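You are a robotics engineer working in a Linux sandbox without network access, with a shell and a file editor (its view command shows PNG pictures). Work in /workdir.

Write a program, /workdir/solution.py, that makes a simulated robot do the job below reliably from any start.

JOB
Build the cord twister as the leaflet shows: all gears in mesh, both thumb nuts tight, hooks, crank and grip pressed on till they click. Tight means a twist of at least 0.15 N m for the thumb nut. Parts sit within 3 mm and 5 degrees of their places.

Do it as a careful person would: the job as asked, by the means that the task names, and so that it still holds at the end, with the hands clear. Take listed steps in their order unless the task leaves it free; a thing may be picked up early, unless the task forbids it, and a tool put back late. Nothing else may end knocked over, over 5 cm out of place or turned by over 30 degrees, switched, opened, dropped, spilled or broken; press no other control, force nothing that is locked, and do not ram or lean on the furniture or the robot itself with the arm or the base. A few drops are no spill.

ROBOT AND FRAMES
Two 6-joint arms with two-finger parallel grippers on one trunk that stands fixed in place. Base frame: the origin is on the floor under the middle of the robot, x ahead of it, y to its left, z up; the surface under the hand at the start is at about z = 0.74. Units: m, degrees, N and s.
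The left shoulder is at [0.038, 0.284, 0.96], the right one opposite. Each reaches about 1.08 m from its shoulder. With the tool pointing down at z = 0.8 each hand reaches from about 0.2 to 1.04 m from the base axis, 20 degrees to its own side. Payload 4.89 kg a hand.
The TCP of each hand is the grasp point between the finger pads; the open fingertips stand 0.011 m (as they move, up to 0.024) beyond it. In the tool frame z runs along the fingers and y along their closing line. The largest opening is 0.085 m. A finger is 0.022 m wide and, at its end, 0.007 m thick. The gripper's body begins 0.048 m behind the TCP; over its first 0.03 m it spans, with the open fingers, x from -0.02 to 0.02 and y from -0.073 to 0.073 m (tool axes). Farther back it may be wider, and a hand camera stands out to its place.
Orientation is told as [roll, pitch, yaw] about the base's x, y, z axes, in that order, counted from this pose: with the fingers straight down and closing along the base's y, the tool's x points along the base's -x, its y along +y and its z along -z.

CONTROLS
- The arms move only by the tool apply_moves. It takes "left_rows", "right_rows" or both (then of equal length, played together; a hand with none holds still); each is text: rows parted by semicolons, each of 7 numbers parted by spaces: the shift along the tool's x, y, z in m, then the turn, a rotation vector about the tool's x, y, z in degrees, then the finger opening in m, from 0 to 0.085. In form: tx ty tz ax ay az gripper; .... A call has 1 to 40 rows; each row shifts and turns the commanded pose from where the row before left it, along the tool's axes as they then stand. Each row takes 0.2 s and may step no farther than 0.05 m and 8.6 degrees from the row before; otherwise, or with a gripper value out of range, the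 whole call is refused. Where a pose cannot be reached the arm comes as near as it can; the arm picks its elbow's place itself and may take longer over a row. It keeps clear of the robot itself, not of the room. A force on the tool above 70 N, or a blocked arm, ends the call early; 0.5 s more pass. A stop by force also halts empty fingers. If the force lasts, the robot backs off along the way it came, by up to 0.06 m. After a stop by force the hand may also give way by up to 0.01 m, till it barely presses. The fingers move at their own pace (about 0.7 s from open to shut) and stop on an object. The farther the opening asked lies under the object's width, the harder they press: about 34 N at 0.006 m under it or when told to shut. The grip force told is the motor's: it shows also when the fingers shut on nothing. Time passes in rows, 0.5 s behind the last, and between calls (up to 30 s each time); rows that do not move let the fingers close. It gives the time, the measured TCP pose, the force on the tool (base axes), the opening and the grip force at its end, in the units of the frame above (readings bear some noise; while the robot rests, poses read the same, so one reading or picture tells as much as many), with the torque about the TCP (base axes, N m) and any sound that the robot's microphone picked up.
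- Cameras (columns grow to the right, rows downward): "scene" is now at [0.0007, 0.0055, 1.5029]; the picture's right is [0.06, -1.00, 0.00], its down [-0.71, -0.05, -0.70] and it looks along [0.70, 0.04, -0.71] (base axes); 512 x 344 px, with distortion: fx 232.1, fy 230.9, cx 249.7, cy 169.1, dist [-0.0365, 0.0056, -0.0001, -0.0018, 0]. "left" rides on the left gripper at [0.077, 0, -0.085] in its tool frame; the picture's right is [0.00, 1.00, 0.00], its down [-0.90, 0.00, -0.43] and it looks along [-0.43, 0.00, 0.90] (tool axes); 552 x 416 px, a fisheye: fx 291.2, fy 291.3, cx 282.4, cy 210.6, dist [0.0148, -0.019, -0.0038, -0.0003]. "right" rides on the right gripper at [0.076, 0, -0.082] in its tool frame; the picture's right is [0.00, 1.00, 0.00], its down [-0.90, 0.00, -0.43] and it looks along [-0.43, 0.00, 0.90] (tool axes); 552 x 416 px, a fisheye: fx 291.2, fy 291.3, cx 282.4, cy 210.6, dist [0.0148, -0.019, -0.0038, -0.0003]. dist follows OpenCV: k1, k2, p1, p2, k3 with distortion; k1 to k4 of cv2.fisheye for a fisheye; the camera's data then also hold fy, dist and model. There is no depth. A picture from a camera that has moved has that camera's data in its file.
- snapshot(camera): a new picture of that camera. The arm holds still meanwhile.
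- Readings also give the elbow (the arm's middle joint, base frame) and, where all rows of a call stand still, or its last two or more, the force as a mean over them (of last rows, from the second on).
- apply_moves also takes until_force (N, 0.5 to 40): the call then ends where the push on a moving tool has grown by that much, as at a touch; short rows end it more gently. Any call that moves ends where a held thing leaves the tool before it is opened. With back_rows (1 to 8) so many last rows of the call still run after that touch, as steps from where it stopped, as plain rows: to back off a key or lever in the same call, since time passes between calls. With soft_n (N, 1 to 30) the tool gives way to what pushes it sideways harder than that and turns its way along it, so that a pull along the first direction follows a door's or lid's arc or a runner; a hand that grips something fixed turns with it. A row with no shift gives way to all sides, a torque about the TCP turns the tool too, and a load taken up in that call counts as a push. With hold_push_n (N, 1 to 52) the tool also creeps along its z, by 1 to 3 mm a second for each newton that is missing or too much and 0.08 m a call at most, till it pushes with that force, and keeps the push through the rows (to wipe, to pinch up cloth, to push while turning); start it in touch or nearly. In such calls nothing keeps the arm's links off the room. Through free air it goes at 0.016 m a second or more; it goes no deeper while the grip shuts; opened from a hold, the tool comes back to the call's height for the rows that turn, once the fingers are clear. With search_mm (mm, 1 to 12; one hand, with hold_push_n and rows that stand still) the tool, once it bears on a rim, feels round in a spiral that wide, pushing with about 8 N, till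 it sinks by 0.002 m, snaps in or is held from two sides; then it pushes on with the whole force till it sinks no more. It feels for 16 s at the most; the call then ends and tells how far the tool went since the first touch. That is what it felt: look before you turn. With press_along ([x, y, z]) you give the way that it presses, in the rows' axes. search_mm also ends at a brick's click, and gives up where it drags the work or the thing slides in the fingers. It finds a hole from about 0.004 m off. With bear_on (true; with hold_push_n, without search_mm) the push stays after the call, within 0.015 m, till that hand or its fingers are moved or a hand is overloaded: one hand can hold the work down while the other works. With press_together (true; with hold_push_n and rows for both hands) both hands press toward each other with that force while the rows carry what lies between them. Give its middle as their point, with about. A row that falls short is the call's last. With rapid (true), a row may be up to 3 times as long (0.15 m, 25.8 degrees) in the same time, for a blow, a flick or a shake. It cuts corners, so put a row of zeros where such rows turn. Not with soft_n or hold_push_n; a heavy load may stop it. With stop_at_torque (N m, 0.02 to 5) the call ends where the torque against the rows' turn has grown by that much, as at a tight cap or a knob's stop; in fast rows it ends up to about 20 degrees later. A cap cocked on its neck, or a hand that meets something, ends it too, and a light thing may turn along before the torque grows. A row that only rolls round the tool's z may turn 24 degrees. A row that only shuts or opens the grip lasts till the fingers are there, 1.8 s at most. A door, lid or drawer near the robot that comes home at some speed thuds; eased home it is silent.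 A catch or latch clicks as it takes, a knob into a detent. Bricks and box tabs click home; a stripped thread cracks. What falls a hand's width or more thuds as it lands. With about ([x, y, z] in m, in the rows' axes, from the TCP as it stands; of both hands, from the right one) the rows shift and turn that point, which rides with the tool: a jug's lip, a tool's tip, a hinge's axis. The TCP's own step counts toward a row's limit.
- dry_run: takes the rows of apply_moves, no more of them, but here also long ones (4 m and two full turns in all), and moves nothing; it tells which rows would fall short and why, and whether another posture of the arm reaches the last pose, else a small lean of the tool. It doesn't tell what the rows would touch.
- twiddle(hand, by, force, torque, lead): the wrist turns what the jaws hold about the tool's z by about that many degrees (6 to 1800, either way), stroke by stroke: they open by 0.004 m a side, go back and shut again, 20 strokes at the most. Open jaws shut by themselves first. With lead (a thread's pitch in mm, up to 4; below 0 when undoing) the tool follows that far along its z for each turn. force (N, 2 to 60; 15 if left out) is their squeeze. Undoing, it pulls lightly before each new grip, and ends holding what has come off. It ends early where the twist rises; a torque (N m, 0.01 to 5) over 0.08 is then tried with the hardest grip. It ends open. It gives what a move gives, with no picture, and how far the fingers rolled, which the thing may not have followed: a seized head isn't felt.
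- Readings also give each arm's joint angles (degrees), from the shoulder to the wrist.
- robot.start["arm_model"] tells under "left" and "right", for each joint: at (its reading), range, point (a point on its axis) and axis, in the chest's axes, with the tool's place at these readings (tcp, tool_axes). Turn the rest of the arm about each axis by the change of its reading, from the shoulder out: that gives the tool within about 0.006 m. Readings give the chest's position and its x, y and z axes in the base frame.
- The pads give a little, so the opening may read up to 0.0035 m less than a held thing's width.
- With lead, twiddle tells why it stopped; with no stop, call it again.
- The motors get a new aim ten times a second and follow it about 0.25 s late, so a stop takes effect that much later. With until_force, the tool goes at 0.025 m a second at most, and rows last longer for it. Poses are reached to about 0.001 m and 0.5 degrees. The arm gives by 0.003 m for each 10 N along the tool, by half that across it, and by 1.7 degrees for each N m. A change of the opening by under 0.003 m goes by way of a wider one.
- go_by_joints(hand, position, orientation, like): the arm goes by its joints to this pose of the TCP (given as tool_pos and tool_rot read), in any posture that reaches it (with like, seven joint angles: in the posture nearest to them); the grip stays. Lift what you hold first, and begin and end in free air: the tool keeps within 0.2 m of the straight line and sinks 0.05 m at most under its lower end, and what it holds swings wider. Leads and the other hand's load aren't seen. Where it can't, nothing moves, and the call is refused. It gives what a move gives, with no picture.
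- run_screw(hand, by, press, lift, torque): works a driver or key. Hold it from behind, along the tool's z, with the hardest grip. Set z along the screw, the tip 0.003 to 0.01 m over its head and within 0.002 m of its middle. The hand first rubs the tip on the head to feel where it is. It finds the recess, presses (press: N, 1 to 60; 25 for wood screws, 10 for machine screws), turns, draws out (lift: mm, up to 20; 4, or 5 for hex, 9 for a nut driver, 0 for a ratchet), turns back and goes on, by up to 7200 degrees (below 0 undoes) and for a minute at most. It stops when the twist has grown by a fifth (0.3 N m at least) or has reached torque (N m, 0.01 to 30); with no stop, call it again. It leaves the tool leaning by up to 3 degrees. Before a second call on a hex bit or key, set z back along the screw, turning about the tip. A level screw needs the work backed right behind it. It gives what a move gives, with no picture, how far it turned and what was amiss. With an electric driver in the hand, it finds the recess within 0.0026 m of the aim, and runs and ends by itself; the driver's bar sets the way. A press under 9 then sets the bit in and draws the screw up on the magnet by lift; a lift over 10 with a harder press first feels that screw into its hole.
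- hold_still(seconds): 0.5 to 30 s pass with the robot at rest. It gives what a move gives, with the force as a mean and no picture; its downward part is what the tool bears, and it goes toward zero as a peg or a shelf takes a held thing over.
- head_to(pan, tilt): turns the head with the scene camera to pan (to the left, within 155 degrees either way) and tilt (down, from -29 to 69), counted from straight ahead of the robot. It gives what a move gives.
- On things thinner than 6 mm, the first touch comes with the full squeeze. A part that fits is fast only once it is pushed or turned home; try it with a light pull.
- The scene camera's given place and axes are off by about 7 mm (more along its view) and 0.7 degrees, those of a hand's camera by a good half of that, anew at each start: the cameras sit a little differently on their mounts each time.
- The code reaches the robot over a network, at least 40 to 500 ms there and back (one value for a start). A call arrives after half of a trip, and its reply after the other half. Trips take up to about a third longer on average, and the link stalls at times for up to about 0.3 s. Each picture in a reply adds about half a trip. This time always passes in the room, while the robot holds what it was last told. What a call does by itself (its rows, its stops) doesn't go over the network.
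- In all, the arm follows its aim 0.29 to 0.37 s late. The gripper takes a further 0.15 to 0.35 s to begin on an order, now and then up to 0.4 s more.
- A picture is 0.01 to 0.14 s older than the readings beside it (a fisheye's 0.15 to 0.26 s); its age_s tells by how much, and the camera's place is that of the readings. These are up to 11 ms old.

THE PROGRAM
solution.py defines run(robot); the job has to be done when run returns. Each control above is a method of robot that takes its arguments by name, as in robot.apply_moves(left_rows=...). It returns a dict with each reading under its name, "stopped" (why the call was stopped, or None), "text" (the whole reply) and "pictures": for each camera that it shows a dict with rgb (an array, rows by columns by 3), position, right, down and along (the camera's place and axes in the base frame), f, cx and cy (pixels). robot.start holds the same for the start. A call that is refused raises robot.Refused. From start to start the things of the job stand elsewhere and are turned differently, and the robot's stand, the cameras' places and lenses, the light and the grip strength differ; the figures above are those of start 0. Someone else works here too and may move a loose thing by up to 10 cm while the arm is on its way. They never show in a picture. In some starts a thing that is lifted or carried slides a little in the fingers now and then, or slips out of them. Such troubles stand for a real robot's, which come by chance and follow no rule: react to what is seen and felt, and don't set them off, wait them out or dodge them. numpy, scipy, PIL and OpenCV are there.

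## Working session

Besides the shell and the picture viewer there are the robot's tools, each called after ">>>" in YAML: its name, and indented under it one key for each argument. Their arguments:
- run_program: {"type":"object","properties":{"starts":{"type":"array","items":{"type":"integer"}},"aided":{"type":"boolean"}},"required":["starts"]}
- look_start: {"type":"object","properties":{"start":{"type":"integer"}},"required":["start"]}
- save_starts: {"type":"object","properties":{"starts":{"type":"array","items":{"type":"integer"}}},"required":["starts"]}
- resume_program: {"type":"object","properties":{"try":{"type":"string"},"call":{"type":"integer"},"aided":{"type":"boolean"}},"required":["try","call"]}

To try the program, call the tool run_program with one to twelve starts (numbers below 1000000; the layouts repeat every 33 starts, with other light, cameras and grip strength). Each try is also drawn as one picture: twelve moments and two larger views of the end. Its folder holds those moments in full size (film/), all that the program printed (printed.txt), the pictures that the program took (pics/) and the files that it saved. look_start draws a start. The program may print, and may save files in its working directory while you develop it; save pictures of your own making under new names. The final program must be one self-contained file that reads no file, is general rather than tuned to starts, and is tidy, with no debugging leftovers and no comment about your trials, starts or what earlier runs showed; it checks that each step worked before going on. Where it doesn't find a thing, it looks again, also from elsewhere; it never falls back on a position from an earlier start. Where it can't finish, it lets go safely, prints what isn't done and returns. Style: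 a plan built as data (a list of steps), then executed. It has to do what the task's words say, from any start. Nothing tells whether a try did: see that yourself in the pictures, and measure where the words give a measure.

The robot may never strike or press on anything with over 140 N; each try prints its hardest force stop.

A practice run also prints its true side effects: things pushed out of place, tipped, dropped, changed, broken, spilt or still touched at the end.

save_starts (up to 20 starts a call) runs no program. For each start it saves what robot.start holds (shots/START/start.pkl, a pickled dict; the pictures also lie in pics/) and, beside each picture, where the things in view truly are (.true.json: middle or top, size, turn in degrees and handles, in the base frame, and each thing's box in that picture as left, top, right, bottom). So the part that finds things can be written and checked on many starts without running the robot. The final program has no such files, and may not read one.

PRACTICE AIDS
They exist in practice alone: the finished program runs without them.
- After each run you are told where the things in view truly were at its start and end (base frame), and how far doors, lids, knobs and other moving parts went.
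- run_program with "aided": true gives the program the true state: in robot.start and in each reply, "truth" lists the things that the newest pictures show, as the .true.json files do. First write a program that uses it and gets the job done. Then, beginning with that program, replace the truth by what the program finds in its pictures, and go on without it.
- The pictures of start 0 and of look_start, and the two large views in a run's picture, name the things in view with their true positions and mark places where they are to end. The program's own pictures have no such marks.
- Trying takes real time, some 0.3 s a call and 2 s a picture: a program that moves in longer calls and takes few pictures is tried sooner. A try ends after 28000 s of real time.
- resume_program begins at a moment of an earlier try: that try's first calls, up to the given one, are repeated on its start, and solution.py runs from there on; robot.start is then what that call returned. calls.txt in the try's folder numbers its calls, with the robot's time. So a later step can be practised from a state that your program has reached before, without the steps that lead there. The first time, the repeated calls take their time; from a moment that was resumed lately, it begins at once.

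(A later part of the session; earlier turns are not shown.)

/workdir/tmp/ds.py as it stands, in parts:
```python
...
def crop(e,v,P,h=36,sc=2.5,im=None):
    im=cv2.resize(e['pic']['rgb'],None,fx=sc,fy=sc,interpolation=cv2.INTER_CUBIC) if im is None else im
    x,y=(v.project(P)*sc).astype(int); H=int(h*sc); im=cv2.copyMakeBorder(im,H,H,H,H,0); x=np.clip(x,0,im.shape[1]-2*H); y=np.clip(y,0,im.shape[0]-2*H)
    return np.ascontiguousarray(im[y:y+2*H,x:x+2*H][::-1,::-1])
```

>>> run_program:
  starts: [32,65,66,67,68,83,84,85,86,87,88,89]

```text
start 32: the program ran to its end; ended at 1044 s after 382 calls; force stops 0; side effects: none; picture: runs/022_start32/film.png
truly, at the start (base frame, m): twister base middle [0.769, -0.155, 0.766], turned -87.0 degrees; idler gear middle [0.913, -0.082, 0.751], turned 69.0 degrees; large gear middle [0.624, -0.311, 0.755], turned -49.0 degrees; hook gear middle [0.733, 0.278, 0.755], turned 95.0 degrees; hook gear middle [0.652, 0.053, 0.755], turned -100.0 degrees; hook gear middle [0.65, 0.124, 0.755], turned 113.0 degrees; hook gear middle [0.72, 0.052, 0.755], turned 14.0 degrees; spacer middle [0.623, -0.078, 0.745], turned 133.0 degrees; spacer middle [0.613, -0.154, 0.745], turned 105.0 degrees; cross plate middle [0.85, 0.159, 0.76], turned -98.0 degrees; thumb nut middle [0.702, -0.531, 0.747], turned -103.0 degrees; thumb nut middle [0.652, -0.421, 0.747], turned 60.0 degrees; cord hook middle [0.622, -0.509, 0.759], turned 73.0 degrees; cord hook middle [0.866, -0.5, 0.759], turned 37.0 degrees; cord hook middle [0.87, -0.591, 0.759], turned 35.0 degrees; crank middle [0.802, -0.389, 0.75], turned 7.0 degrees
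truly, at the end (base frame, m): twister base middle [0.768, -0.155, 0.766], turned -87.0 degrees; idler gear middle [0.769, -0.18, 0.773], turned 54.0 degrees; large gear middle [0.766, -0.099, 0.777], turned 47.0 degrees; hook gear middle [0.733, -0.181, 0.777], turned -64.0 degrees; hook gear middle [0.771, -0.216, 0.777], turned 176.0 degrees; hook gear middle [0.805, -0.178, 0.777], turned 87.0 degrees; hook gear middle [0.768, -0.144, 0.777], turned 56.0 degrees; spacer middle [0.764, -0.048, 0.767], turned -179.0 degrees; spacer middle [0.773, -0.261, 0.767], turned 94.0 degrees; cross plate middle [0.769, -0.155, 0.775], turned -87.0 degrees; thumb nut middle [0.773, -0.262, 0.786], turned -108.0 degrees; thumb nut middle [0.763, -0.048, 0.786], turned 9.0 degrees; cord hook middle [0.805, -0.178, 0.804], turned 104.0 degrees; cord hook middle [0.768, -0.144, 0.804], turned -120.0 degrees; cord hook middle [0.771, -0.216, 0.804], turned 58.0 degrees; cord hook middle [0.733, -0.181, 0.804], turned 65.0 degrees
The cord twister is built.

start 65: the program ran to its end; ended at 1064 s after 383 calls; force stops 0; side effects: none; picture: runs/022_start65/film.png
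truly, at the start (base frame, m): twister base middle [0.769, -0.155, 0.766], turned -87.0 degrees; idler gear middle [0.913, -0.082, 0.751], turned 69.0 degrees; large gear middle [0.624, -0.311, 0.755], turned -49.0 degrees; hook gear middle [0.733, 0.278, 0.755], turned 95.0 degrees; hook gear middle [0.652, 0.053, 0.755], turned -100.0 degrees; hook gear middle [0.65, 0.124, 0.755], turned 113.0 degrees; hook gear middle [0.72, 0.052, 0.755], turned 14.0 degrees; spacer middle [0.623, -0.078, 0.745], turned 133.0 degrees; spacer middle [0.613, -0.154, 0.745], turned 105.0 degrees; cross plate middle [0.85, 0.159, 0.76], turned -98.0 degrees; thumb nut middle [0.702, -0.531, 0.747], turned -103.0 degrees; thumb nut middle [0.652, -0.421, 0.747], turned 60.0 degrees; cord hook middle [0.622, -0.509, 0.759], turned 73.0 degrees; cord hook middle [0.894, -0.199, 0.759], turned -126.0 degrees; cord hook middle [0.866, -0.5, 0.759], turned 37.0 degrees; cord hook middle [0.87, -0.591, 0.759], turned 35.0 degrees
truly, at the end (base frame, m): twister base middle [0.769, -0.153, 0.766], turned -87.0 degrees; idler gear middle [0.77, -0.179, 0.773], turned 54.0 degrees; large gear middle [0.766, -0.098, 0.777], turned 47.0 degrees; hook gear middle [0.734, -0.18, 0.777], turned -63.0 degrees; hook gear middle [0.772, -0.214, 0.777], turned 177.0 degrees; hook gear middle [0.806, -0.177, 0.777], turned 86.0 degrees; hook gear middle [0.768, -0.142, 0.777], turned 56.0 degrees; spacer middle [0.764, -0.047, 0.767], turned -169.0 degrees; cross plate middle [0.769, -0.154, 0.775], turned -87.0 degrees; thumb nut middle [0.774, -0.26, 0.786], turned -84.0 degrees; thumb nut middle [0.764, -0.047, 0.786], turned 60.0 degrees; cord hook middle [0.806, -0.177, 0.804], turned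 104.0 degrees; cord hook middle [0.768, -0.142, 0.804], turned -120.0 degrees; cord hook middle [0.772, -0.214, 0.804], turned 57.0 degrees; cord hook middle [0.734, -0.18, 0.804], turned 65.0 degrees; crank middle [0.766, -0.108, 0.795], turned -87.0 degrees
The cord twister is built.

start 66: the program ran to its end; ended at 1098 s after 409 calls; force stops 0; side effects: none; picture: runs/022_start66/film.png
truly, at the start (base frame, m): twister base middle [0.778, -0.05, 0.766], turned -90.0 degrees; idler gear middle [0.625, -0.071, 0.751], turned -89.0 degrees; large gear middle [0.764, 0.203, 0.755], turned -148.0 degrees; hook gear middle [0.679, 0.322, 0.755], turned -61.0 degrees; hook gear middle [0.651, 0.41, 0.755], turned 126.0 degrees; hook gear middle [0.642, 0.251, 0.755], turned 79.0 degrees; hook gear middle [0.76, 0.35, 0.755], turned -83.0 degrees; spacer middle [0.877, -0.082, 0.745], turned -123.0 degrees; spacer middle [0.824, -0.404, 0.745], turned 31.0 degrees; cross plate middle [0.912, 0.259, 0.76], turned -94.0 degrees; thumb nut middle [0.736, -0.347, 0.747], turned 175.0 degrees; thumb nut middle [0.796, -0.313, 0.747], turned -22.0 degrees; cord hook middle [0.745, 0.127, 0.759], turned 96.0 degrees; cord hook middle [0.642, -0.216, 0.759], turned -179.0 degrees; cord hook middle [0.945, -0.052, 0.759], turned 150.0 degrees; cord hook middle [0.77, -0.243, 0.759], turned 151.0 degrees
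truly, at the end (base frame, m): twister base middle [0.777, -0.05, 0.766], turned -90.0 degrees; idler gear middle [0.777, -0.075, 0.773], turned -90.0 degrees; large gear middle [0.777, 0.006, 0.777], turned -71.0 degrees; hook gear middle [0.777, -0.112, 0.777], turned -135.0 degrees; hook gear middle [0.741, -0.075, 0.777], turned -75.0 degrees; hook gear middle [0.777, -0.04, 0.777], turned 104.0 degrees; hook gear middle [0.813, -0.076, 0.777], turned -105.0 degrees; cross plate middle [0.778, -0.05, 0.775], turned -90.0 degrees; thumb nut middle [0.777, -0.157, 0.786], turned 169.0 degrees; thumb nut middle [0.777, 0.057, 0.786], turned -25.0 degrees; cord hook middle [0.813, -0.076, 0.804], turned 31.0 degrees; cord hook middle [0.777, -0.112, 0.804], turned -173.0 degrees; cord hook middle [0.741, -0.075, 0.804], turned 132.0 degrees; cord hook middle [0.777, -0.04, 0.804], turned 166.0 degrees; crank middle [0.777, -0.005, 0.795], turned -90.0 degrees; crank grip middle [0.777, -0.019, 0.81], turned 69.0 degrees
idler gear: the idler gear is not where it was
The cord twister is built.

start 67: the program ran to its end; ended at 1100 s after 386 calls; force stops 0; side effects: none; picture: runs/022_start67/film.png
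truly, at the start (base frame, m): twister base middle [0.769, -0.046, 0.766], turned 5.0 degrees; idler gear middle [0.765, 0.189, 0.751], turned 47.0 degrees; large gear middle [0.738, 0.097, 0.755], turned -135.0 degrees; hook gear middle [0.669, 0.186, 0.755], turned -24.0 degrees; hook gear middle [0.657, 0.298, 0.755], turned -96.0 degrees; hook gear middle [0.775, 0.296, 0.755], turned -164.0 degrees; hook gear middle [0.67, 0.394, 0.755], turned -103.0 degrees; spacer middle [0.913, -0.167, 0.745], turned 46.0 degrees; cross plate middle [0.893, 0.226, 0.76], turned -97.0 degrees; thumb nut middle [0.631, -0.51, 0.747], turned 98.0 degrees; thumb nut middle [0.629, -0.37, 0.747], turned 81.0 degrees; cord hook middle [0.813, -0.371, 0.759], turned 27.0 degrees; cord hook middle [0.674, -0.411, 0.759], turned 46.0 degrees; cord hook middle [0.907, -0.334, 0.759], turned 122.0 degrees; cord hook middle [0.749, -0.457, 0.759], turned -174.0 degrees; crank middle [0.766, -0.237, 0.75], turned 7.0 degrees
truly, at the end (base frame, m): twister base middle [0.744, -0.046, 0.766], turned 6.0 degrees; idler gear middle [0.769, -0.044, 0.773], turned 21.0 degrees; large gear middle [0.689, -0.052, 0.777], turned 116.0 degrees; hook gear middle [0.734, -0.047, 0.777], turned -144.0 degrees; hook gear middle [0.766, -0.008, 0.777], turned 5.0 degrees; hook gear middle [0.805, -0.04, 0.777], turned -145.0 degrees; hook gear middle [0.773, -0.079, 0.777], turned -175.0 degrees; cross plate middle [0.744, -0.046, 0.775], turned 6.0 degrees; thumb nut middle [0.851, -0.036, 0.786], turned 106.0 degrees; thumb nut middle [0.638, -0.057, 0.786], turned 89.0 degrees; cord hook middle [0.734, -0.047, 0.804], turned 53.0 degrees; cord hook middle [0.766, -0.008, 0.804], turned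 148.0 degrees; cord hook middle [0.805, -0.04, 0.804], turned 153.0 degrees; cord hook middle [0.773, -0.079, 0.804], turned -74.0 degrees; crank middle [0.699, -0.051, 0.795], turned 6.0 degrees; crank grip middle [0.713, -0.049, 0.81], turned 139.0 degrees
The cord twister is built.

start 68: the program ran to its end; ended at 1058 s after 395 calls; force stops 0; side effects: none; picture: runs/022_start68/film.png
truly, at the start (base frame, m): twister base middle [0.847, -0.089, 0.766], turned -154.0 degrees; idler gear middle [0.694, 0.087, 0.751], turned -104.0 degrees; large gear middle [0.701, 0.439, 0.755], turned 33.0 degrees; hook gear middle [0.646, -0.001, 0.755], turned -80.0 degrees; hook gear middle [0.668, 0.214, 0.755], turned -62.0 degrees; hook gear middle [0.788, 0.239, 0.755], turned 73.0 degrees; hook gear middle [0.752, 0.164, 0.755], turned 89.0 degrees; spacer middle [0.749, -0.292, 0.745], turned 76.0 degrees; spacer middle [0.911, -0.302, 0.745], turned -25.0 degrees; cross plate middle [0.912, 0.19, 0.76], turned -82.0 degrees; thumb nut middle [0.926, -0.438, 0.747], turned 140.0 degrees; thumb nut middle [0.695, -0.473, 0.747], turned 163.0 degrees; cord hook middle [0.86, -0.245, 0.759], turned -115.0 degrees; cord hook middle [0.728, -0.368, 0.759], turned -101.0 degrees; cord hook middle [0.674, -0.275, 0.759], turned 111.0 degrees; cord hook middle [0.969, -0.313, 0.759], turned 34.0 degrees
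truly, at the end (base frame, m): twister base middle [0.758, -0.079, 0.766], turned -154.0 degrees; idler gear middle [0.735, -0.091, 0.773], turned -118.0 degrees; large gear middle [0.808, -0.055, 0.777], turned 50.0 degrees; hook gear middle [0.768, -0.075, 0.777], turned -115.0 degrees; hook gear middle [0.751, -0.123, 0.777], turned -145.0 degrees; hook gear middle [0.719, -0.058, 0.777], turned -174.0 degrees; hook gear middle [0.703, -0.106, 0.777], turned -85.0 degrees; cross plate middle [0.757, -0.08, 0.775], turned -154.0 degrees; thumb nut middle [0.854, -0.032, 0.786], turned 136.0 degrees; thumb nut middle [0.662, -0.127, 0.786], turned 168.0 degrees; cord hook middle [0.768, -0.075, 0.804], turned -122.0 degrees; cord hook middle [0.751, -0.123, 0.804], turned -72.0 degrees; cord hook middle [0.703, -0.106, 0.804], turned 135.0 degrees; cord hook middle [0.719, -0.058, 0.804], turned 44.0 degrees; crank middle [0.798, -0.06, 0.795], turned -153.0 degrees; crank grip middle [0.785, -0.066, 0.81], turned 109.0 degrees
The cord twister is built.

start 83: the program ran to its end; ended at 1288 s after 439 calls; force stops 0; side effects: none; picture: runs/022_start83/film.png
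truly, at the start (base frame, m): twister base middle [0.822, -0.126, 0.766], turned -66.0 degrees; idler gear middle [0.661, 0.242, 0.751], turned -170.0 degrees; large gear middle [0.761, 0.264, 0.755], turned 81.0 degrees; hook gear middle [0.729, 0.114, 0.755], turned 114.0 degrees; hook gear middle [0.684, 0.346, 0.755], turned 123.0 degrees; hook gear middle [0.651, 0.117, 0.755], turned -65.0 degrees; hook gear middle [0.642, -0.002, 0.755], turned 116.0 degrees; spacer middle [0.984, -0.432, 0.745], turned -142.0 degrees; spacer middle [0.613, -0.126, 0.745], turned 150.0 degrees; cross plate middle [0.879, 0.227, 0.76], turned -91.0 degrees; thumb nut middle [0.698, -0.399, 0.747], turned -107.0 degrees; thumb nut middle [0.928, -0.558, 0.747], turned 101.0 degrees; cord hook middle [0.734, -0.47, 0.759], turned -179.0 degrees; cord hook middle [0.728, -0.312, 0.759], turned 88.0 degrees; cord hook middle [0.773, -0.524, 0.759], turned 88.0 degrees; cord hook middle [0.776, -0.437, 0.759], turned -89.0 degrees
truly, at the end (base frame, m): twister base middle [0.819, -0.127, 0.766], turned -65.0 degrees; idler gear middle [0.829, -0.15, 0.773], turned 161.0 degrees; large gear middle [0.795, -0.076, 0.777], turned 147.0 degrees; hook gear middle [0.844, -0.182, 0.777], turned 54.0 degrees; hook gear middle [0.797, -0.165, 0.777], turned -66.0 degrees; hook gear middle [0.814, -0.117, 0.777], turned 173.0 degrees; cross plate middle [0.819, -0.127, 0.775], turned -65.0 degrees; thumb nut middle [0.774, -0.03, 0.786], turned -102.0 degrees; thumb nut middle [0.863, -0.224, 0.786], turned 98.0 degrees; cord hook middle [0.862, -0.135, 0.804], turned -143.0 degrees; cord hook middle [0.814, -0.117, 0.804], turned 102.0 degrees; cord hook middle [0.797, -0.165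, 0.804], turned 122.0 degrees; cord hook middle [0.844, -0.182, 0.804], turned -70.0 degrees; crank middle [0.8, -0.086, 0.795], turned -64.0 degrees; crank grip middle [0.806, -0.099, 0.81], turned 89.0 degrees
cross plate: the fingers did not get down to the cross plate
The cord twister is built.

start 84: the program ran to its end; ended at 1076 s after 391 calls; force stops 0; side effects: none; picture: runs/022_start84/film.png
truly, at the start (base frame, m): twister base middle [0.835, 0.083, 0.766], turned -90.0 degrees; idler gear middle [0.718, 0.479, 0.751], turned 142.0 degrees; large gear middle [0.815, 0.395, 0.755], turned 22.0 degrees; hook gear middle [0.821, 0.292, 0.755], turned 2.0 degrees; hook gear middle [0.689, 0.374, 0.755], turned -57.0 degrees; hook gear middle [0.696, 0.153, 0.755], turned 70.0 degrees; hook gear middle [0.742, 0.267, 0.755], turned 69.0 degrees; spacer middle [0.966, -0.049, 0.745], turned 110.0 degrees; spacer middle [0.653, 0.221, 0.745], turned 131.0 degrees; cross plate middle [0.938, 0.38, 0.76], turned -90.0 degrees; thumb nut middle [0.725, -0.085, 0.747], turned 77.0 degrees; thumb nut middle [0.824, -0.146, 0.747], turned -39.0 degrees; cord hook middle [0.666, -0.224, 0.759], turned 48.0 degrees; cord hook middle [0.695, 0.085, 0.759], turned 150.0 degrees; cord hook middle [0.735, -0.14, 0.759], turned 76.0 degrees; cord hook middle [0.855, -0.247, 0.759], turned 121.0 degrees
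truly, at the end (base frame, m): twister base middle [0.834, 0.083, 0.766], turned -90.0 degrees; idler gear middle [0.834, 0.058, 0.773], turned 108.0 degrees; large gear middle [0.835, 0.139, 0.777], turned 102.0 degrees; hook gear middle [0.87, 0.058, 0.777], turned -5.0 degrees; hook gear middle [0.798, 0.058, 0.777], turned 116.0 degrees; hook gear middle [0.834, 0.094, 0.777], turned 146.0 degrees; hook gear middle [0.834, 0.022, 0.777], turned -4.0 degrees; cross plate middle [0.834, 0.083, 0.775], turned -90.0 degrees; thumb nut middle [0.835, 0.19, 0.786], turned 83.0 degrees; thumb nut middle [0.833, -0.024, 0.786], turned -75.0 degrees; cord hook middle [0.87, 0.058, 0.804], turned 80.0 degrees; cord hook middle [0.834, 0.094, 0.804], turned 153.0 degrees; cord hook middle [0.834, 0.022, 0.804], turned 88.0 degrees; cord hook middle [0.798, 0.058, 0.804], turned 123.0 degrees; crank middle [0.835, 0.128, 0.795], turned -90.0 degrees; crank grip middle [0.835, 0.114, 0.81], turned -2.0 degrees
The cord twister is built.

start 85: the program ran to its end; ended at 1350 s after 423 calls; force stops 0; side effects: none; picture: runs/022_start85/film.png
truly, at the start (base frame, m): twister base middle [0.783, -0.053, 0.766], turned -90.0 degrees; idler gear middle [0.938, -0.022, 0.751], turned -163.0 degrees; large gear middle [0.666, 0.3, 0.755], turned -25.0 degrees; hook gear middle [0.7, 0.423, 0.755], turned 173.0 degrees; hook gear middle [0.619, 0.038, 0.755], turned -82.0 degrees; hook gear middle [0.646, 0.218, 0.755], turned -155.0 degrees; hook gear middle [0.64, 0.13, 0.755], turned -127.0 degrees; spacer middle [0.623, -0.14, 0.745], turned 154.0 degrees; spacer middle [0.763, -0.226, 0.745], turned -149.0 degrees; cross plate middle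 [0.829, 0.244, 0.76], turned -64.0 degrees; thumb nut middle [0.661, -0.46, 0.747], turned -106.0 degrees; thumb nut middle [0.727, -0.353, 0.747], turned 179.0 degrees; cord hook middle [0.92, -0.244, 0.759], turned 173.0 degrees; cord hook middle [0.985, -0.329, 0.759], turned 117.0 degrees; cord hook middle [0.668, -0.135, 0.759], turned -62.0 degrees; cord hook middle [0.844, -0.276, 0.759], turned -5.0 degrees
truly, at the end (base frame, m): twister base middle [0.783, -0.053, 0.766], turned -91.0 degrees; idler gear middle [0.783, -0.078, 0.773], turned -175.0 degrees; large gear middle [0.784, 0.003, 0.777], turned 13.0 degrees; hook gear middle [0.747, -0.078, 0.777], turned -21.0 degrees; hook gear middle [0.783, -0.042, 0.777], turned -52.0 degrees; hook gear middle [0.819, -0.078, 0.777], turned 158.0 degrees; hook gear middle [0.783, -0.114, 0.777], turned 158.0 degrees; cross plate middle [0.783, -0.053, 0.775], turned -91.0 degrees; thumb nut middle [0.782, -0.16, 0.786], turned -141.0 degrees; thumb nut middle [0.784, 0.054, 0.786], turned -172.0 degrees; cord hook middle [0.819, -0.078, 0.804], turned 174.0 degrees; cord hook middle [0.747, -0.078, 0.804], turned 117.0 degrees; cord hook middle [0.783, -0.042, 0.804], turned -58.0 degrees; cord hook middle [0.783, -0.114, 0.804], turned 7.0 degrees; crank middle [0.784, -0.007, 0.795], turned -90.0 degrees; crank grip middle [0.784, -0.022, 0.81], turned -152.0 degrees
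hook gear: the hook gear slipped from the fingers
The cord twister is built.

start 86: the program ran to its end; ended at 1143 s after 427 calls; force stops 0; side effects: none; picture: runs/022_start86/film.png
truly, at the start (base frame, m): twister base middle [0.863, -0.111, 0.766], turned 92.0 degrees; idler gear middle [0.78, 0.408, 0.751], turned 164.0 degrees; large gear middle [0.733, -0.027, 0.755], turned 106.0 degrees; hook gear middle [0.689, 0.078, 0.755], turned -171.0 degrees; hook gear middle [0.753, 0.244, 0.755], turned 80.0 degrees; hook gear middle [0.719, 0.152, 0.755], turned 27.0 degrees; hook gear middle [0.788, 0.173, 0.755], turned 180.0 degrees; spacer middle [0.643, -0.494, 0.745], turned -84.0 degrees; spacer middle [0.764, -0.415, 0.745], turned 148.0 degrees; cross plate middle [0.924, 0.25, 0.76], turned -90.0 degrees; thumb nut middle [0.726, -0.232, 0.747], turned -131.0 degrees; thumb nut middle [0.761, -0.476, 0.747], turned -149.0 degrees; cord hook middle [0.683, -0.306, 0.759], turned -135.0 degrees; cord hook middle [0.651, -0.046, 0.759], turned -165.0 degrees; cord hook middle [0.867, -0.466, 0.759], turned 66.0 degrees; cord hook middle [0.926, -0.435, 0.759], turned -54.0 degrees
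truly, at the end (base frame, m): twister base middle [0.853, -0.119, 0.766], turned 93.0 degrees; idler gear middle [0.852, -0.095, 0.773], turned 134.0 degrees; large gear middle [0.856, -0.175, 0.777], turned 1.0 degrees; hook gear middle [0.854, -0.131, 0.777], turned 97.0 degrees; hook gear middle [0.85, -0.058, 0.777], turned 66.0 degrees; hook gear middle [0.816, -0.096, 0.777], turned -53.0 degrees; cross plate middle [0.853, -0.12, 0.775], turned 93.0 degrees; thumb nut middle [0.859, -0.226, 0.786], turned -158.0 degrees; thumb nut middle [0.848, -0.013, 0.786], turned -142.0 degrees; cord hook middle [0.85, -0.058, 0.804], turned -118.0 degrees; cord hook middle [0.854, -0.131, 0.804], turned -175.0 degrees; cord hook middle [0.888, -0.093, 0.804], turned 92.0 degrees; cord hook middle [0.816, -0.096, 0.804], turned -30.0 degrees; crank middle [0.855, -0.165, 0.795], turned 94.0 degrees; crank grip middle [0.854, -0.15, 0.81], turned 26.0 degrees
The cord twister is built.

start 87: the program ran to its end; ended at 1196 s after 452 calls; force stops 0; side effects: none; picture: runs/022_start87/film.png
truly, at the start (base frame, m): twister base middle [0.844, -0.149, 0.766], turned -169.0 degrees; idler gear middle [1.012, 0.083, 0.751], turned -175.0 degrees; large gear middle [0.786, 0.03, 0.755], turned 59.0 degrees; hook gear middle [0.705, 0.198, 0.755], turned -89.0 degrees; hook gear middle [0.761, 0.327, 0.755], turned -29.0 degrees; hook gear middle [0.7, 0.139, 0.755], turned 2.0 degrees; hook gear middle [0.702, 0.012, 0.755], turned -12.0 degrees; spacer middle [0.651, 0.035, 0.745], turned -113.0 degrees; spacer middle [0.707, -0.339, 0.745], turned -87.0 degrees; cross plate middle [0.898, 0.119, 0.76], turned -91.0 degrees; thumb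 nut middle [0.658, -0.131, 0.747], turned -167.0 degrees; thumb nut middle [0.814, -0.462, 0.747], turned -108.0 degrees; cord hook middle [1.026, -0.32, 0.759], turned 46.0 degrees; cord hook middle [0.901, -0.381, 0.759], turned -120.0 degrees; cord hook middle [0.763, -0.3, 0.759], turned 125.0 degrees; cord hook middle [0.962, -0.416, 0.759], turned 179.0 degrees
truly, at the end (base frame, m): twister base middle [0.794, -0.148, 0.766], turned -169.0 degrees; idler gear middle [0.769, -0.153, 0.773], turned 175.0 degrees; large gear middle [0.849, -0.138, 0.777], turned 40.0 degrees; hook gear middle [0.777, -0.188, 0.777], turned 162.0 degrees; hook gear middle [0.762, -0.118, 0.777], turned 72.0 degrees; hook gear middle [0.734, -0.16, 0.777], turned -137.0 degrees; hook gear middle [0.805, -0.146, 0.777], turned 12.0 degrees; spacer middle [0.899, -0.128, 0.767], turned -72.0 degrees; cross plate middle [0.795, -0.148, 0.775], turned -168.0 degrees; thumb nut middle [0.899, -0.127, 0.786], turned 151.0 degrees; thumb nut middle [0.689, -0.169, 0.786], turned -114.0 degrees; cord hook middle [0.762, -0.118, 0.804], turned 51.0 degrees; cord hook middle [0.734, -0.16, 0.804], turned -103.0 degrees; cord hook middle [0.805, -0.146, 0.804], turned 167.0 degrees; cord hook middle [0.777, -0.188, 0.804], turned -165.0 degrees; crank middle [0.838, -0.14, 0.795], turned -169.0 degrees
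hook gear: the hook gear is not where it was
The cord twister is built.

start 88: the program ran to its end; ended at 1143 s after 406 calls; force stops 0; side effects: none; picture: runs/022_start88/film.png
truly, at the start (base frame, m): twister base middle [0.78, -0.051, 0.766], turned -91.0 degrees; idler gear middle [0.652, 0.09, 0.751], turned 62.0 degrees; large gear middle [0.763, 0.359, 0.755], turned -2.0 degrees; hook gear middle [0.634, -0.012, 0.755], turned -46.0 degrees; hook gear middle [0.731, 0.175, 0.755], turned -24.0 degrees; hook gear middle [0.657, 0.412, 0.755], turned -20.0 degrees; hook gear middle [0.61, 0.204, 0.755], turned -130.0 degrees; spacer middle [0.695, -0.384, 0.745], turned -84.0 degrees; spacer middle [0.877, -0.321, 0.745], turned -139.0 degrees; cross plate middle [0.919, 0.259, 0.76], turned -81.0 degrees; thumb nut middle [0.602, -0.354, 0.747], turned -162.0 degrees; thumb nut middle [0.749, -0.406, 0.747], turned 27.0 degrees; cord hook middle [0.876, -0.371, 0.759], turned 120.0 degrees; cord hook middle [0.665, -0.178, 0.759], turned 55.0 degrees; cord hook middle [0.603, -0.203, 0.759], turned -167.0 degrees; cord hook middle [0.731, -0.277, 0.759], turned -141.0 degrees
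truly, at the end (base frame, m): twister base middle [0.776, -0.051, 0.766], turned -91.0 degrees; idler gear middle [0.776, -0.076, 0.773], turned 47.0 degrees; large gear middle [0.778, 0.005, 0.777], turned 60.0 degrees; hook gear middle [0.777, -0.04, 0.777], turned -5.0 degrees; hook gear middle [0.775, -0.112, 0.777], turned -95.0 degrees; hook gear middle [0.74, -0.075, 0.777], turned 146.0 degrees; hook gear middle [0.812, -0.077, 0.777], turned -125.0 degrees; cross plate middle [0.777, -0.051, 0.775], turned -92.0 degrees; thumb nut middle [0.779, 0.056, 0.786], turned -160.0 degrees; thumb nut middle [0.774, -0.158, 0.786], turned 13.0 degrees; cord hook middle [0.74, -0.075, 0.804], turned 133.0 degrees; cord hook middle [0.777, -0.04, 0.804], turned 63.0 degrees; cord hook middle [0.812, -0.077, 0.804], turned -170.0 degrees; cord hook middle [0.775, -0.112, 0.804], turned -128.0 degrees; crank middle [0.777, -0.006, 0.795], turned -93.0 degrees; crank grip middle [0.776, -0.02, 0.81], turned -71.0 degrees
hook gear: the hook gear is not where it was
The cord twister is built.

start 89: the program ran to its end; ended at 1139 s after 410 calls; force stops 0; side effects: none; picture: runs/022_start89/film.png
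truly, at the start (base frame, m): twister base middle [0.778, -0.05, 0.766], turned -90.0 degrees; idler gear middle [0.642, 0.449, 0.751], turned -97.0 degrees; large gear middle [0.669, 0.155, 0.755], turned -31.0 degrees; hook gear middle [0.643, 0.044, 0.755], turned 54.0 degrees; hook gear middle [0.638, 0.32, 0.755], turned 24.0 degrees; hook gear middle [0.796, 0.148, 0.755], turned -86.0 degrees; hook gear middle [0.941, 0.047, 0.755], turned -89.0 degrees; spacer middle [0.888, 0.026, 0.745], turned 62.0 degrees; spacer middle [0.679, -0.128, 0.745], turned -101.0 degrees; cross plate middle [0.94, 0.23, 0.76], turned -88.0 degrees; thumb nut middle [0.693, -0.45, 0.747], turned 44.0 degrees; thumb nut middle [0.962, -0.299, 0.747], turned 155.0 degrees; cord hook middle [0.681, -0.29, 0.759], turned -164.0 degrees; cord hook middle [0.63, -0.103, 0.759], turned 103.0 degrees; cord hook middle [0.808, -0.294, 0.759], turned -88.0 degrees; crank middle [0.836, -0.497, 0.75], turned -142.0 degrees
truly, at the end (base frame, m): twister base middle [0.776, -0.05, 0.766], turned -89.0 degrees; idler gear middle [0.776, -0.074, 0.773], turned -139.0 degrees; large gear middle [0.775, 0.007, 0.777], turned 16.0 degrees; hook gear middle [0.776, -0.039, 0.777], turned 126.0 degrees; hook gear middle [0.812, -0.074, 0.777], turned 5.0 degrees; hook gear middle [0.777, -0.111, 0.777], turned -175.0 degrees; hook gear middle [0.74, -0.075, 0.777], turned 125.0 degrees; cross plate middle [0.776, -0.049, 0.775], turned -90.0 degrees; thumb nut middle [0.775, 0.057, 0.786], turned 57.0 degrees; thumb nut middle [0.777, -0.157, 0.786], turned 132.0 degrees; cord hook middle [0.812, -0.074, 0.804], turned -158.0 degrees; cord hook middle [0.776, -0.039, 0.804], turned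 104.0 degrees; cord hook middle [0.74, -0.075, 0.804], turned 134.0 degrees; cord hook middle [0.777, -0.111, 0.804], turned -73.0 degrees; crank middle [0.775, -0.004, 0.795], turned -90.0 degrees; crank grip middle [0.776, -0.018, 0.81], turned -172.0 degrees
The cord twister is built.
```

```bash
cd /workdir; for s in 32 65 66 67 68 83 84 85 86 87 88 89; do ls runs/022_start$s/pics/*.png | tail -1; done > tmp/last.txt; cat tmp/last.txt; cat tmp/mont.py; python3 - <<'E'
from PIL import Image, ImageDraw
fs=[l.strip() for l in open('/workdir/tmp/last.txt')]
W,H=440,380
sheet=Image.new('RGB',(W*4,H*3))
for i,f in enumerate(fs):
    im=Image.open('/workdir/'+f).convert('RGB').rotate(180).crop((130,110,420,360)).resize((W,H),Image.LANCZOS)
    ImageDraw.Draw(im).text((5,5),f.split('/')[1],fill=(0,255,0))
    sheet.paste(im,((i%4)*W,(i//4)*H))
sheet.save('/workdir/tmp/ends022.png')
E
```

```text
runs/022_start32/pics/426_right.png
runs/022_start65/pics/429_right.png
runs/022_start66/pics/452_right.png
runs/022_start67/pics/434_right.png
runs/022_start68/pics/440_right.png
runs/022_start83/pics/489_right.png
runs/022_start84/pics/438_left.png
runs/022_start85/pics/471_right.png
runs/022_start86/pics/474_right.png
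runs/022_start87/pics/499_right.png
runs/022_start88/pics/451_right.png
runs/022_start89/pics/456_right.png
import sys,cv2,numpy as np
def mont(files,out,cols=3,scale=1.0,crop=None):
    ims=[]
    for f in files:
        im=cv2.imread(f) if isinstance(f,str) else f
        if crop: im=im[crop[1]:crop[3],crop[0]:crop[2]]
        im=cv2.resize(im,None,fx=scale,fy=scale,interpolation=cv2.INTER_CUBIC)
        ims.append(im)
    h=max(i.shape[0] for i in ims); w=max(i.shape[1] for i in ims)
    rows=(len(ims)+cols-1)//cols
    M=np.zeros((rows*h,cols*w,3),np.uint8)
    for k,i in enumerate(ims):
        M[k//cols*h:k//cols*h+i.shape[0],k%cols*w:k%cols*w+i.shape[1]]=i
    cv2.imwrite(out,M)
if __name__=='__main__':
    mont(sys.argv[4:],sys.argv[1],int(sys.argv[2]),float(sys.argv[3]))
```

View /workdir/tmp/ends022.png

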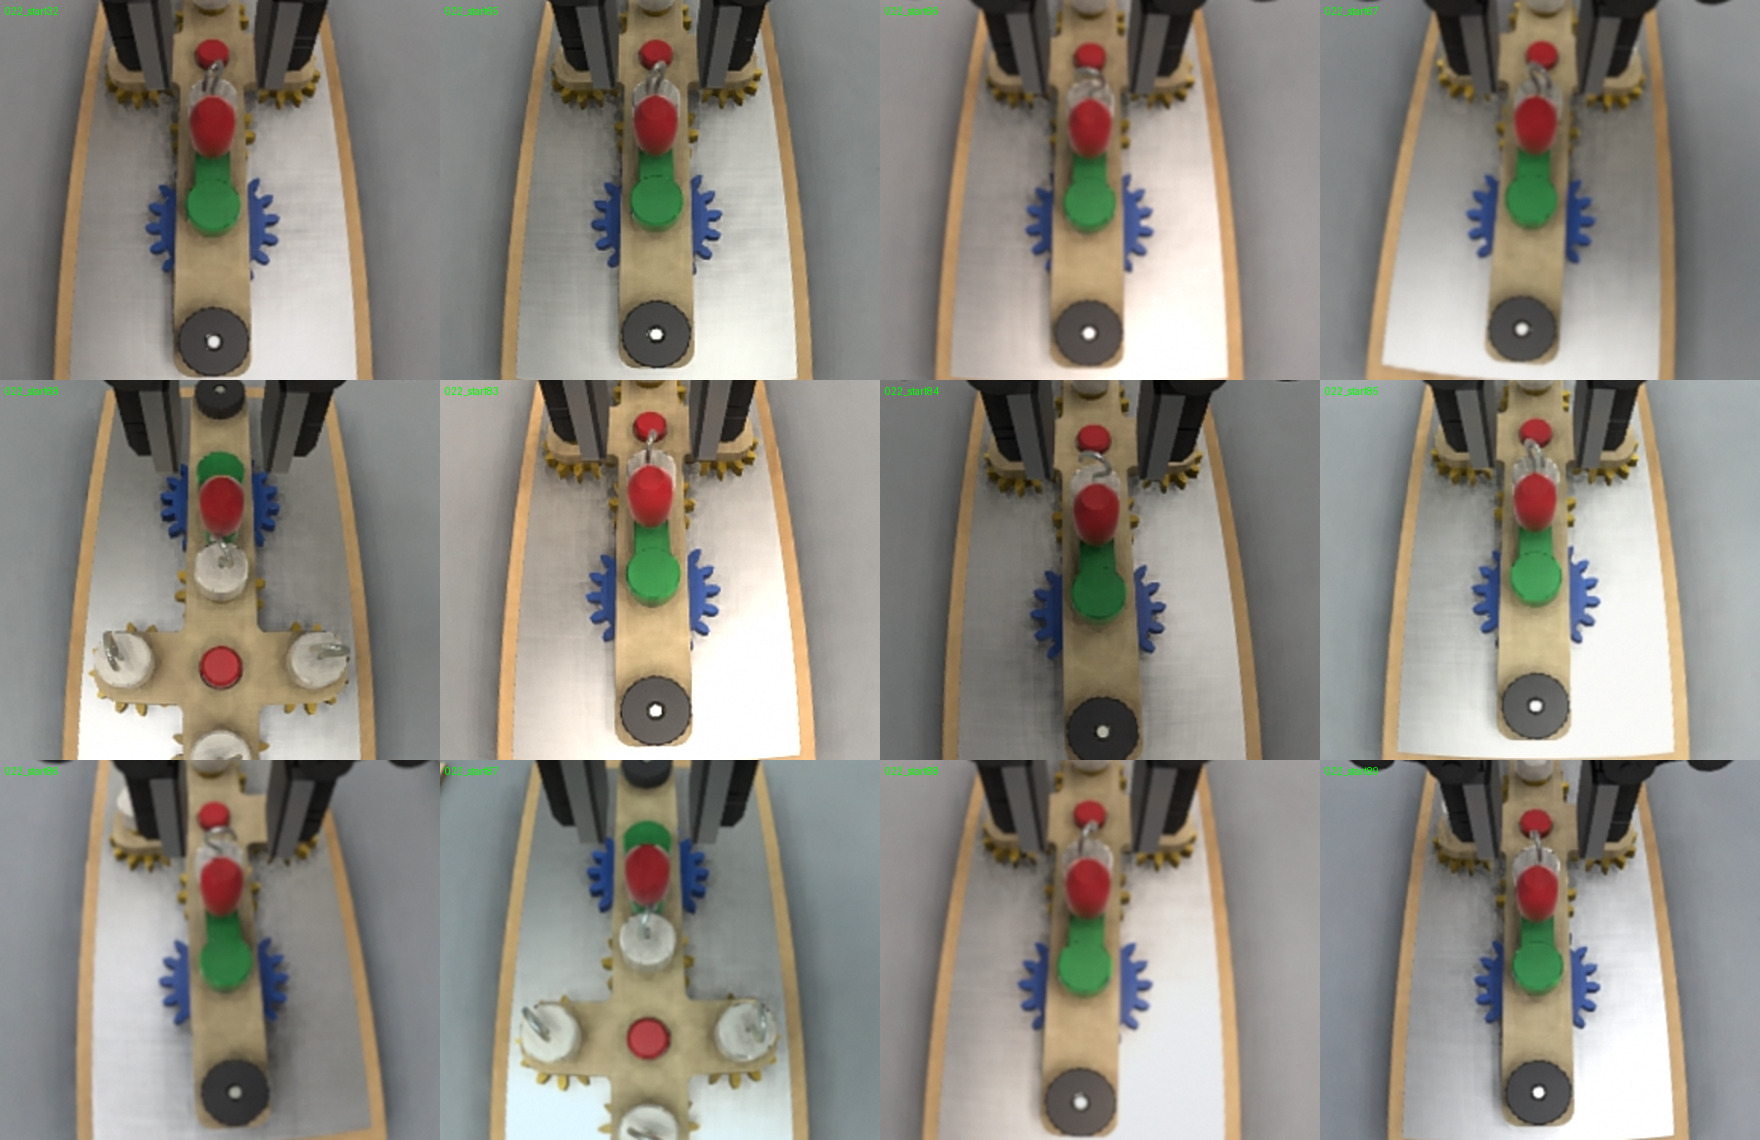

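```bash
cd /workdir/tmp; cat > chk022.py <<'E'
import numpy as np
# base | idler | large | hook gears | plate | nuts | hooks | crank | grip   (mm, deg), as reported at the end
D={
32:((768,-155,-87),(769,-180,54),(766,-99,47),[(733,-181,-64),(771,-216,176),(805,-178,87),(768,-144,56)],(769,-155,-87),[(773,-262),(763,-48)],[(805,-178),(768,-144),(771,-216),(733,-181)]),
65:((769,-153,-87),(770,-179,54),(766,-98,47),[(734,-180,-63),(772,-214,177),(806,-177,86),(768,-142,56)],(769,-154,-87),[(774,-260),(764,-47)],[(806,-177),(768,-142),(772,-214),(734,-180)]),
66:((777,-50,-90),(777,-75,-90),(777,6,-71),[(777,-112,-135),(741,-75,-75),(777,-40,104),(813,-76,-105)],(778,-50,-90),[(777,-157),(777,57)],[(813,-76),(777,-112),(741,-75),(777,-40)]),
67:((744,-46,6),(769,-44,21),(689,-52,116),[(734,-47,-144),(766,-8,5),(805,-40,-145),(773,-79,-175)],(744,-46,6),[(851,-36),(638,-57)],[(734,-47),(766,-8),(805,-40),(773,-79)]),
68:((758,-79,-154),(735,-91,-118),(808,-55,50),[(768,-75,-115),(751,-123,-145),(719,-58,-174),(703,-106,-85)],(757,-80,-154),[(854,-32),(662,-127)],[(768,-75),(751,-123),(703,-106),(719,-58)]),
83:((819,-127,-65),(829,-150,161),(795,-76,147),[(844,-182,54),(797,-165,-66),(814,-117,173)],(819,-127,-65),[(774,-30),(863,-224)],[(862,-135),(814,-117),(797,-165),(844,-182)]),
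84:((834,83,-90),(834,58,108),(835,139,102),[(870,58,-5),(798,58,116),(834,94,146),(834,22,-4)],(834,83,-90),[(835,190),(833,-24)],[(870,58),(834,94),(834,22),(798,58)]),
85:((783,-53,-91),(783,-78,-175),(784,3,13),[(747,-78,-21),(783,-42,-52),(819,-78,158),(783,-114,158)],(783,-53,-91),[(782,-160),(784,54)],[(819,-78),(747,-78),(783,-42),(783,-114)]),
86:((853,-119,93),(852,-95,134),(856,-175,1),[(854,-131,97),(850,-58,66),(816,-96,-53)],(853,-120,93),[(859,-226),(848,-13)],[(850,-58),(854,-131),(888,-93),(816,-96)]),
87:((794,-148,-169),(769,-153,175),(849,-138,40),[(777,-188,162),(762,-118,72),(734,-160,-137),(805,-146,12)],(795,-148,-168),[(899,-127),(689,-169)],[(762,-118),(734,-160),(805,-146),(777,-188)]),
88:((776,-51,-91),(776,-76,47),(778,5,60),[(777,-40,-5),(775,-112,-95),(740,-75,146),(812,-77,-125)],(777,-51,-92),[(779,56),(774,-158)],[(740,-75),(777,-40),(812,-77),(775,-112)]),
89:((776,-50,-89),(776,-74,-139),(775,7,16),[(776,-39,126),(812,-74,5),(777,-111,-175),(740,-75,125)],(776,-49,-90),[(775,57),(777,-157)],[(812,-74),(776,-39),(740,-75),(777,-111)]),
}
wrap=lambda a,p:(a+p/2)%p-p/2
HP=[(-11,0),(61,0),(25,36),(25,-36)]
for s,(b,i,l,hg,p,nuts,hooks) in D.items():
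    c,sn=np.cos(np.radians(b[2])),np.sin(np.radians(b[2]))
    loc=lambda q:np.array([c*(q[0]-b[0])+sn*(q[1]-b[1]),-sn*(q[0]-b[0])+c*(q[1]-b[1])])
    e=lambda q,spots:min(np.linalg.norm(loc(q)-t) for t in spots)
    err=max([e(i,[(25,0)]),e(l,[(-56,0)]),e(p,[(0,0)])]+[e(q,HP) for q in hg+hooks]+[e(q,[(107,0),(-107,0)]) for q in nuts])
    def mesh(m,nm,t,nt):
        ph=b[2]+90*round((np.degrees(np.arctan2(t[1]-m[1],t[0]-m[0]))-b[2])/90)
        return wrap(ph+180-(180-nm*(ph-m[2]))/nt-t[2],360/nt)
    first=min(hg,key=lambda q:np.linalg.norm(loc(q)-HP[0]))
    print(s,'worst place error %.1f mm'%err,'plate yaw',p[2]-b[2],'tooth phase off (deg)',[round(mesh(i,12,g,12)) for g in hg],round(mesh(first,12,l,18)))
E
python3 chk022.py; cd ..; sed -n 150,200p runs/022_start83/calls.txt | tr '\n' ';'; ls runs/022_start83/pics/*.png | sed 's/.*\///' | tr '\n' ' '
```

```text
32 worst place error 1.0 mm plate yaw 0 tooth phase off (deg) [1, 1, 0, 1] 1
65 worst place error 1.1 mm plate yaw 0 tooth phase off (deg) [0, 0, 1, 1] 1
66 worst place error 1.0 mm plate yaw 0 tooth phase off (deg) [0, 0, 1, 0] 2
67 worst place error 1.3 mm plate yaw 0 tooth phase off (deg) [0, 1, 1, 1] 0
68 worst place error 1.4 mm plate yaw 0 tooth phase off (deg) [0, 0, -1, 0] 0
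83 worst place error 1.2 mm plate yaw 0 tooth phase off (deg) [0, 0, 1] -1
84 worst place error 1.0 mm plate yaw 0 tooth phase off (deg) [2, 1, 1, 1] 1
85 worst place error 1.1 mm plate yaw 0 tooth phase off (deg) [-1, 0, 0, 0] 0
86 worst place error 1.1 mm plate yaw 0 tooth phase off (deg) [0, 1, 0] -1
87 worst place error 1.0 mm plate yaw 1 tooth phase off (deg) [0, 0, -1, 0] 0
88 worst place error 1.1 mm plate yaw -1 tooth phase off (deg) [1, 1, 0, 1] 2
89 worst place error 1.1 mm plate yaw -1 tooth phase off (deg) [0, 1, 1, 1] 2
150 340.8 s apply_moves;151 341.9 s go_by_joints;152 345.1 s apply_moves;153 346.2 s go_by_joints;154 346.6 s snapshot;155 350.1 s apply_moves;156 352.0 s apply_moves;157 359.9 s apply_moves;158 361.0 s go_by_joints;159 361.4 s snapshot;160 363.7 s apply_moves;161 364.8 s go_by_joints;162 365.2 s snapshot;163 367.4 s apply_moves;164 371.3 s apply_moves;165 372.5 s apply_moves;166 374.4 s apply_moves;167 376.9 s apply_moves;168 377.3 s snapshot;169 381.7 s apply_moves;170 382.8 s go_by_joints;171 383.2 s snapshot;172 387.1 s apply_moves;173 389.3 s apply_moves;174 394.5 s apply_moves;175 395.7 s go_by_joints;176 396.0 s snapshot;177 397.9 s apply_moves;178 399.0 s go_by_joints;179 399.3 s snapshot;180 401.4 s apply_moves;181 408.1 s apply_moves;182 409.3 s apply_moves;183 411.1 s apply_moves;184 413.6 s apply_moves;185 413.9 s snapshot;186 418.7 s apply_moves;187 419.9 s go_by_joints;188 423.7 s apply_moves;189 424.9 s go_by_joints;190 425.2 s snapshot;191 429.2 s apply_moves;192 431.3 s apply_moves;193 436.9 s apply_moves;194 438.1 s go_by_joints;195 442.2 s apply_moves;196 443.5 s apply_moves;197 445.6 s apply_moves;198 447.9 s apply_moves;199 451.0 s apply_moves;200 452.1 s go_by_joints;000_left.png 000_right.png 000_scene.png 006_right.png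 008_right.png 011_right.png 013_right.png 020_left.png 022_left.png 025_left.png 027_left.png 031_left.png 034_left.png 036_left.png 039_left.png 041_left.png 048_right.png 051_right.png 053_right.png 056_right.png 058_right.png 062_right.png 070_right.png 073_right.png 081_right.png 084_right.png 091_right.png 094_right.png 101_right.png 105_right.png 111_right.png 114_right.png 121_right.png 124_right.png 130_right.png 134_right.png 141_right.png 146_left.png 163_right.png 169_right.png 172_right.png 180_right.png 185_left.png 191_left.png 194_left.png 201_left.png 204_left.png 210_left.png 213_left.png 219_left.png 225_right.png 237_right.png 242_right.png 246_right.png 252_right.png 258_left.png 272_right.png 277_right.png 279_right.png 281_right.png 283_right.png 289_left.png 291_left.png 293_left.png 295_left.png 299_left.png 301_left.png 303_left.png 305_left.png 310_right.png 316_right.png 319_right.png 325_right.png 328_right.png 334_right.png 337_right.png 346_right.png 350_right.png 354_right.png 358_right.png 363_right.png 366_right.png 374_right.png 378_right.png 382_right.png 386_right.png 391_right.png 394_right.png 400_right.png 403_right.png 408_right.png 411_right.png 418_right.png 421_right.png 426_right.png 429_right.png 435_right.png 438_right.png 444_right.png 447_right.png 454_right.png 457_right.png 462_right.png 465_right.png 471_right.png 474_right.png 480_right.png 483_right.png 489_right.png 
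```

View /workdir/runs/022_start83/film.png

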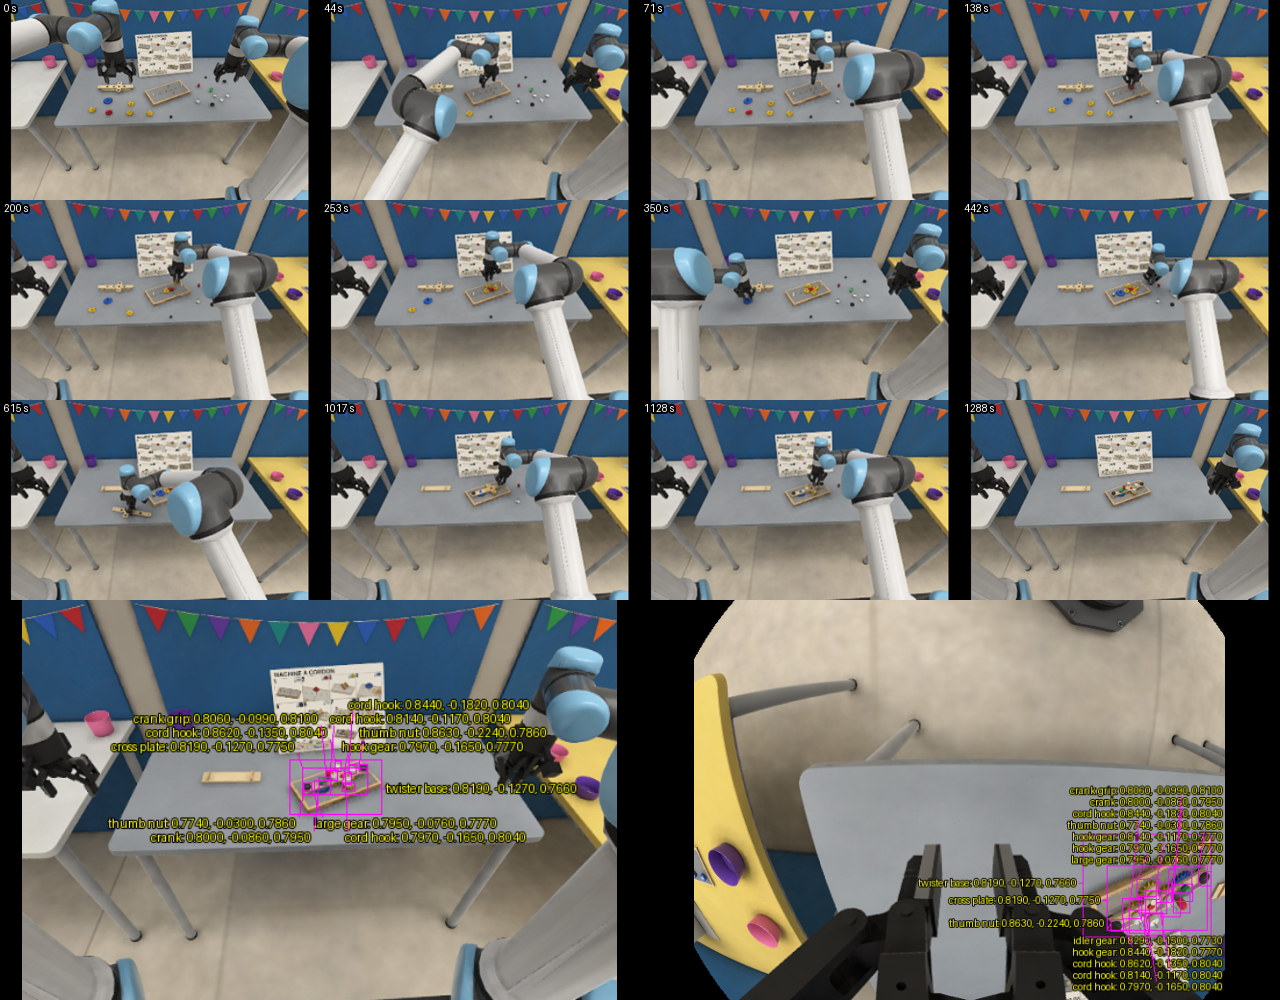

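```bash
cd /workdir/tmp; P=../runs/022_start83/pics; python3 mont.py m.png 2 1.3 $P/258_left.png $P/272_right.png $P/301_left.png $P/310_right.png; sed -n 226,250p ../runs/022_start83/calls.txt | tr '\n' ';'; cat $P/272_right.json | head -c 600; echo; cat $P/310_right.json | head -c 600
```

```text
226 513.3 s apply_moves;227 515.0 s apply_moves;228 517.4 s apply_moves;229 521.5 s apply_moves;230 522.6 s go_by_joints;231 526.8 s apply_moves;232 527.9 s go_by_joints;233 528.2 s snapshot;234 532.3 s apply_moves;235 533.9 s apply_moves;236 538.4 s apply_moves;237 539.6 s go_by_joints;238 539.9 s snapshot;239 542.2 s apply_moves;240 542.6 s snapshot;241 545.5 s apply_moves;242 545.9 s snapshot;243 548.2 s apply_moves;244 548.5 s snapshot;245 551.3 s apply_moves;246 552.5 s go_by_joints;247 554.8 s apply_moves;248 555.9 s go_by_joints;249 556.2 s snapshot;250 558.6 s apply_moves;{"position": [0.6491, -0.0408, 0.8987], "right": [-0.9664, 0.2572, 0.0001], "down": [0.2319, 0.871, 0.433], "along": [0.1113, 0.4185, -0.9014], "f": 291.2, "cx": 282.4, "cy": 210.6, "fy": 291.3, "dist": [0.0148, -0.019, -0.0038, -0.0003], "model": "fisheye", "age_s": 0.179}
{"position": [0.6389, 0.0268, 0.8983], "right": [-0.9663, 0.2576, 0.0019], "down": [0.2333, 0.8722, 0.43], "along": [0.1091, 0.4159, -0.9028], "f": 291.2, "cx": 282.4, "cy": 210.6, "fy": 291.3, "dist": [0.0148, -0.019, -0.0038, -0.0003], "model": "fisheye", "age_s": 0.175}
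```

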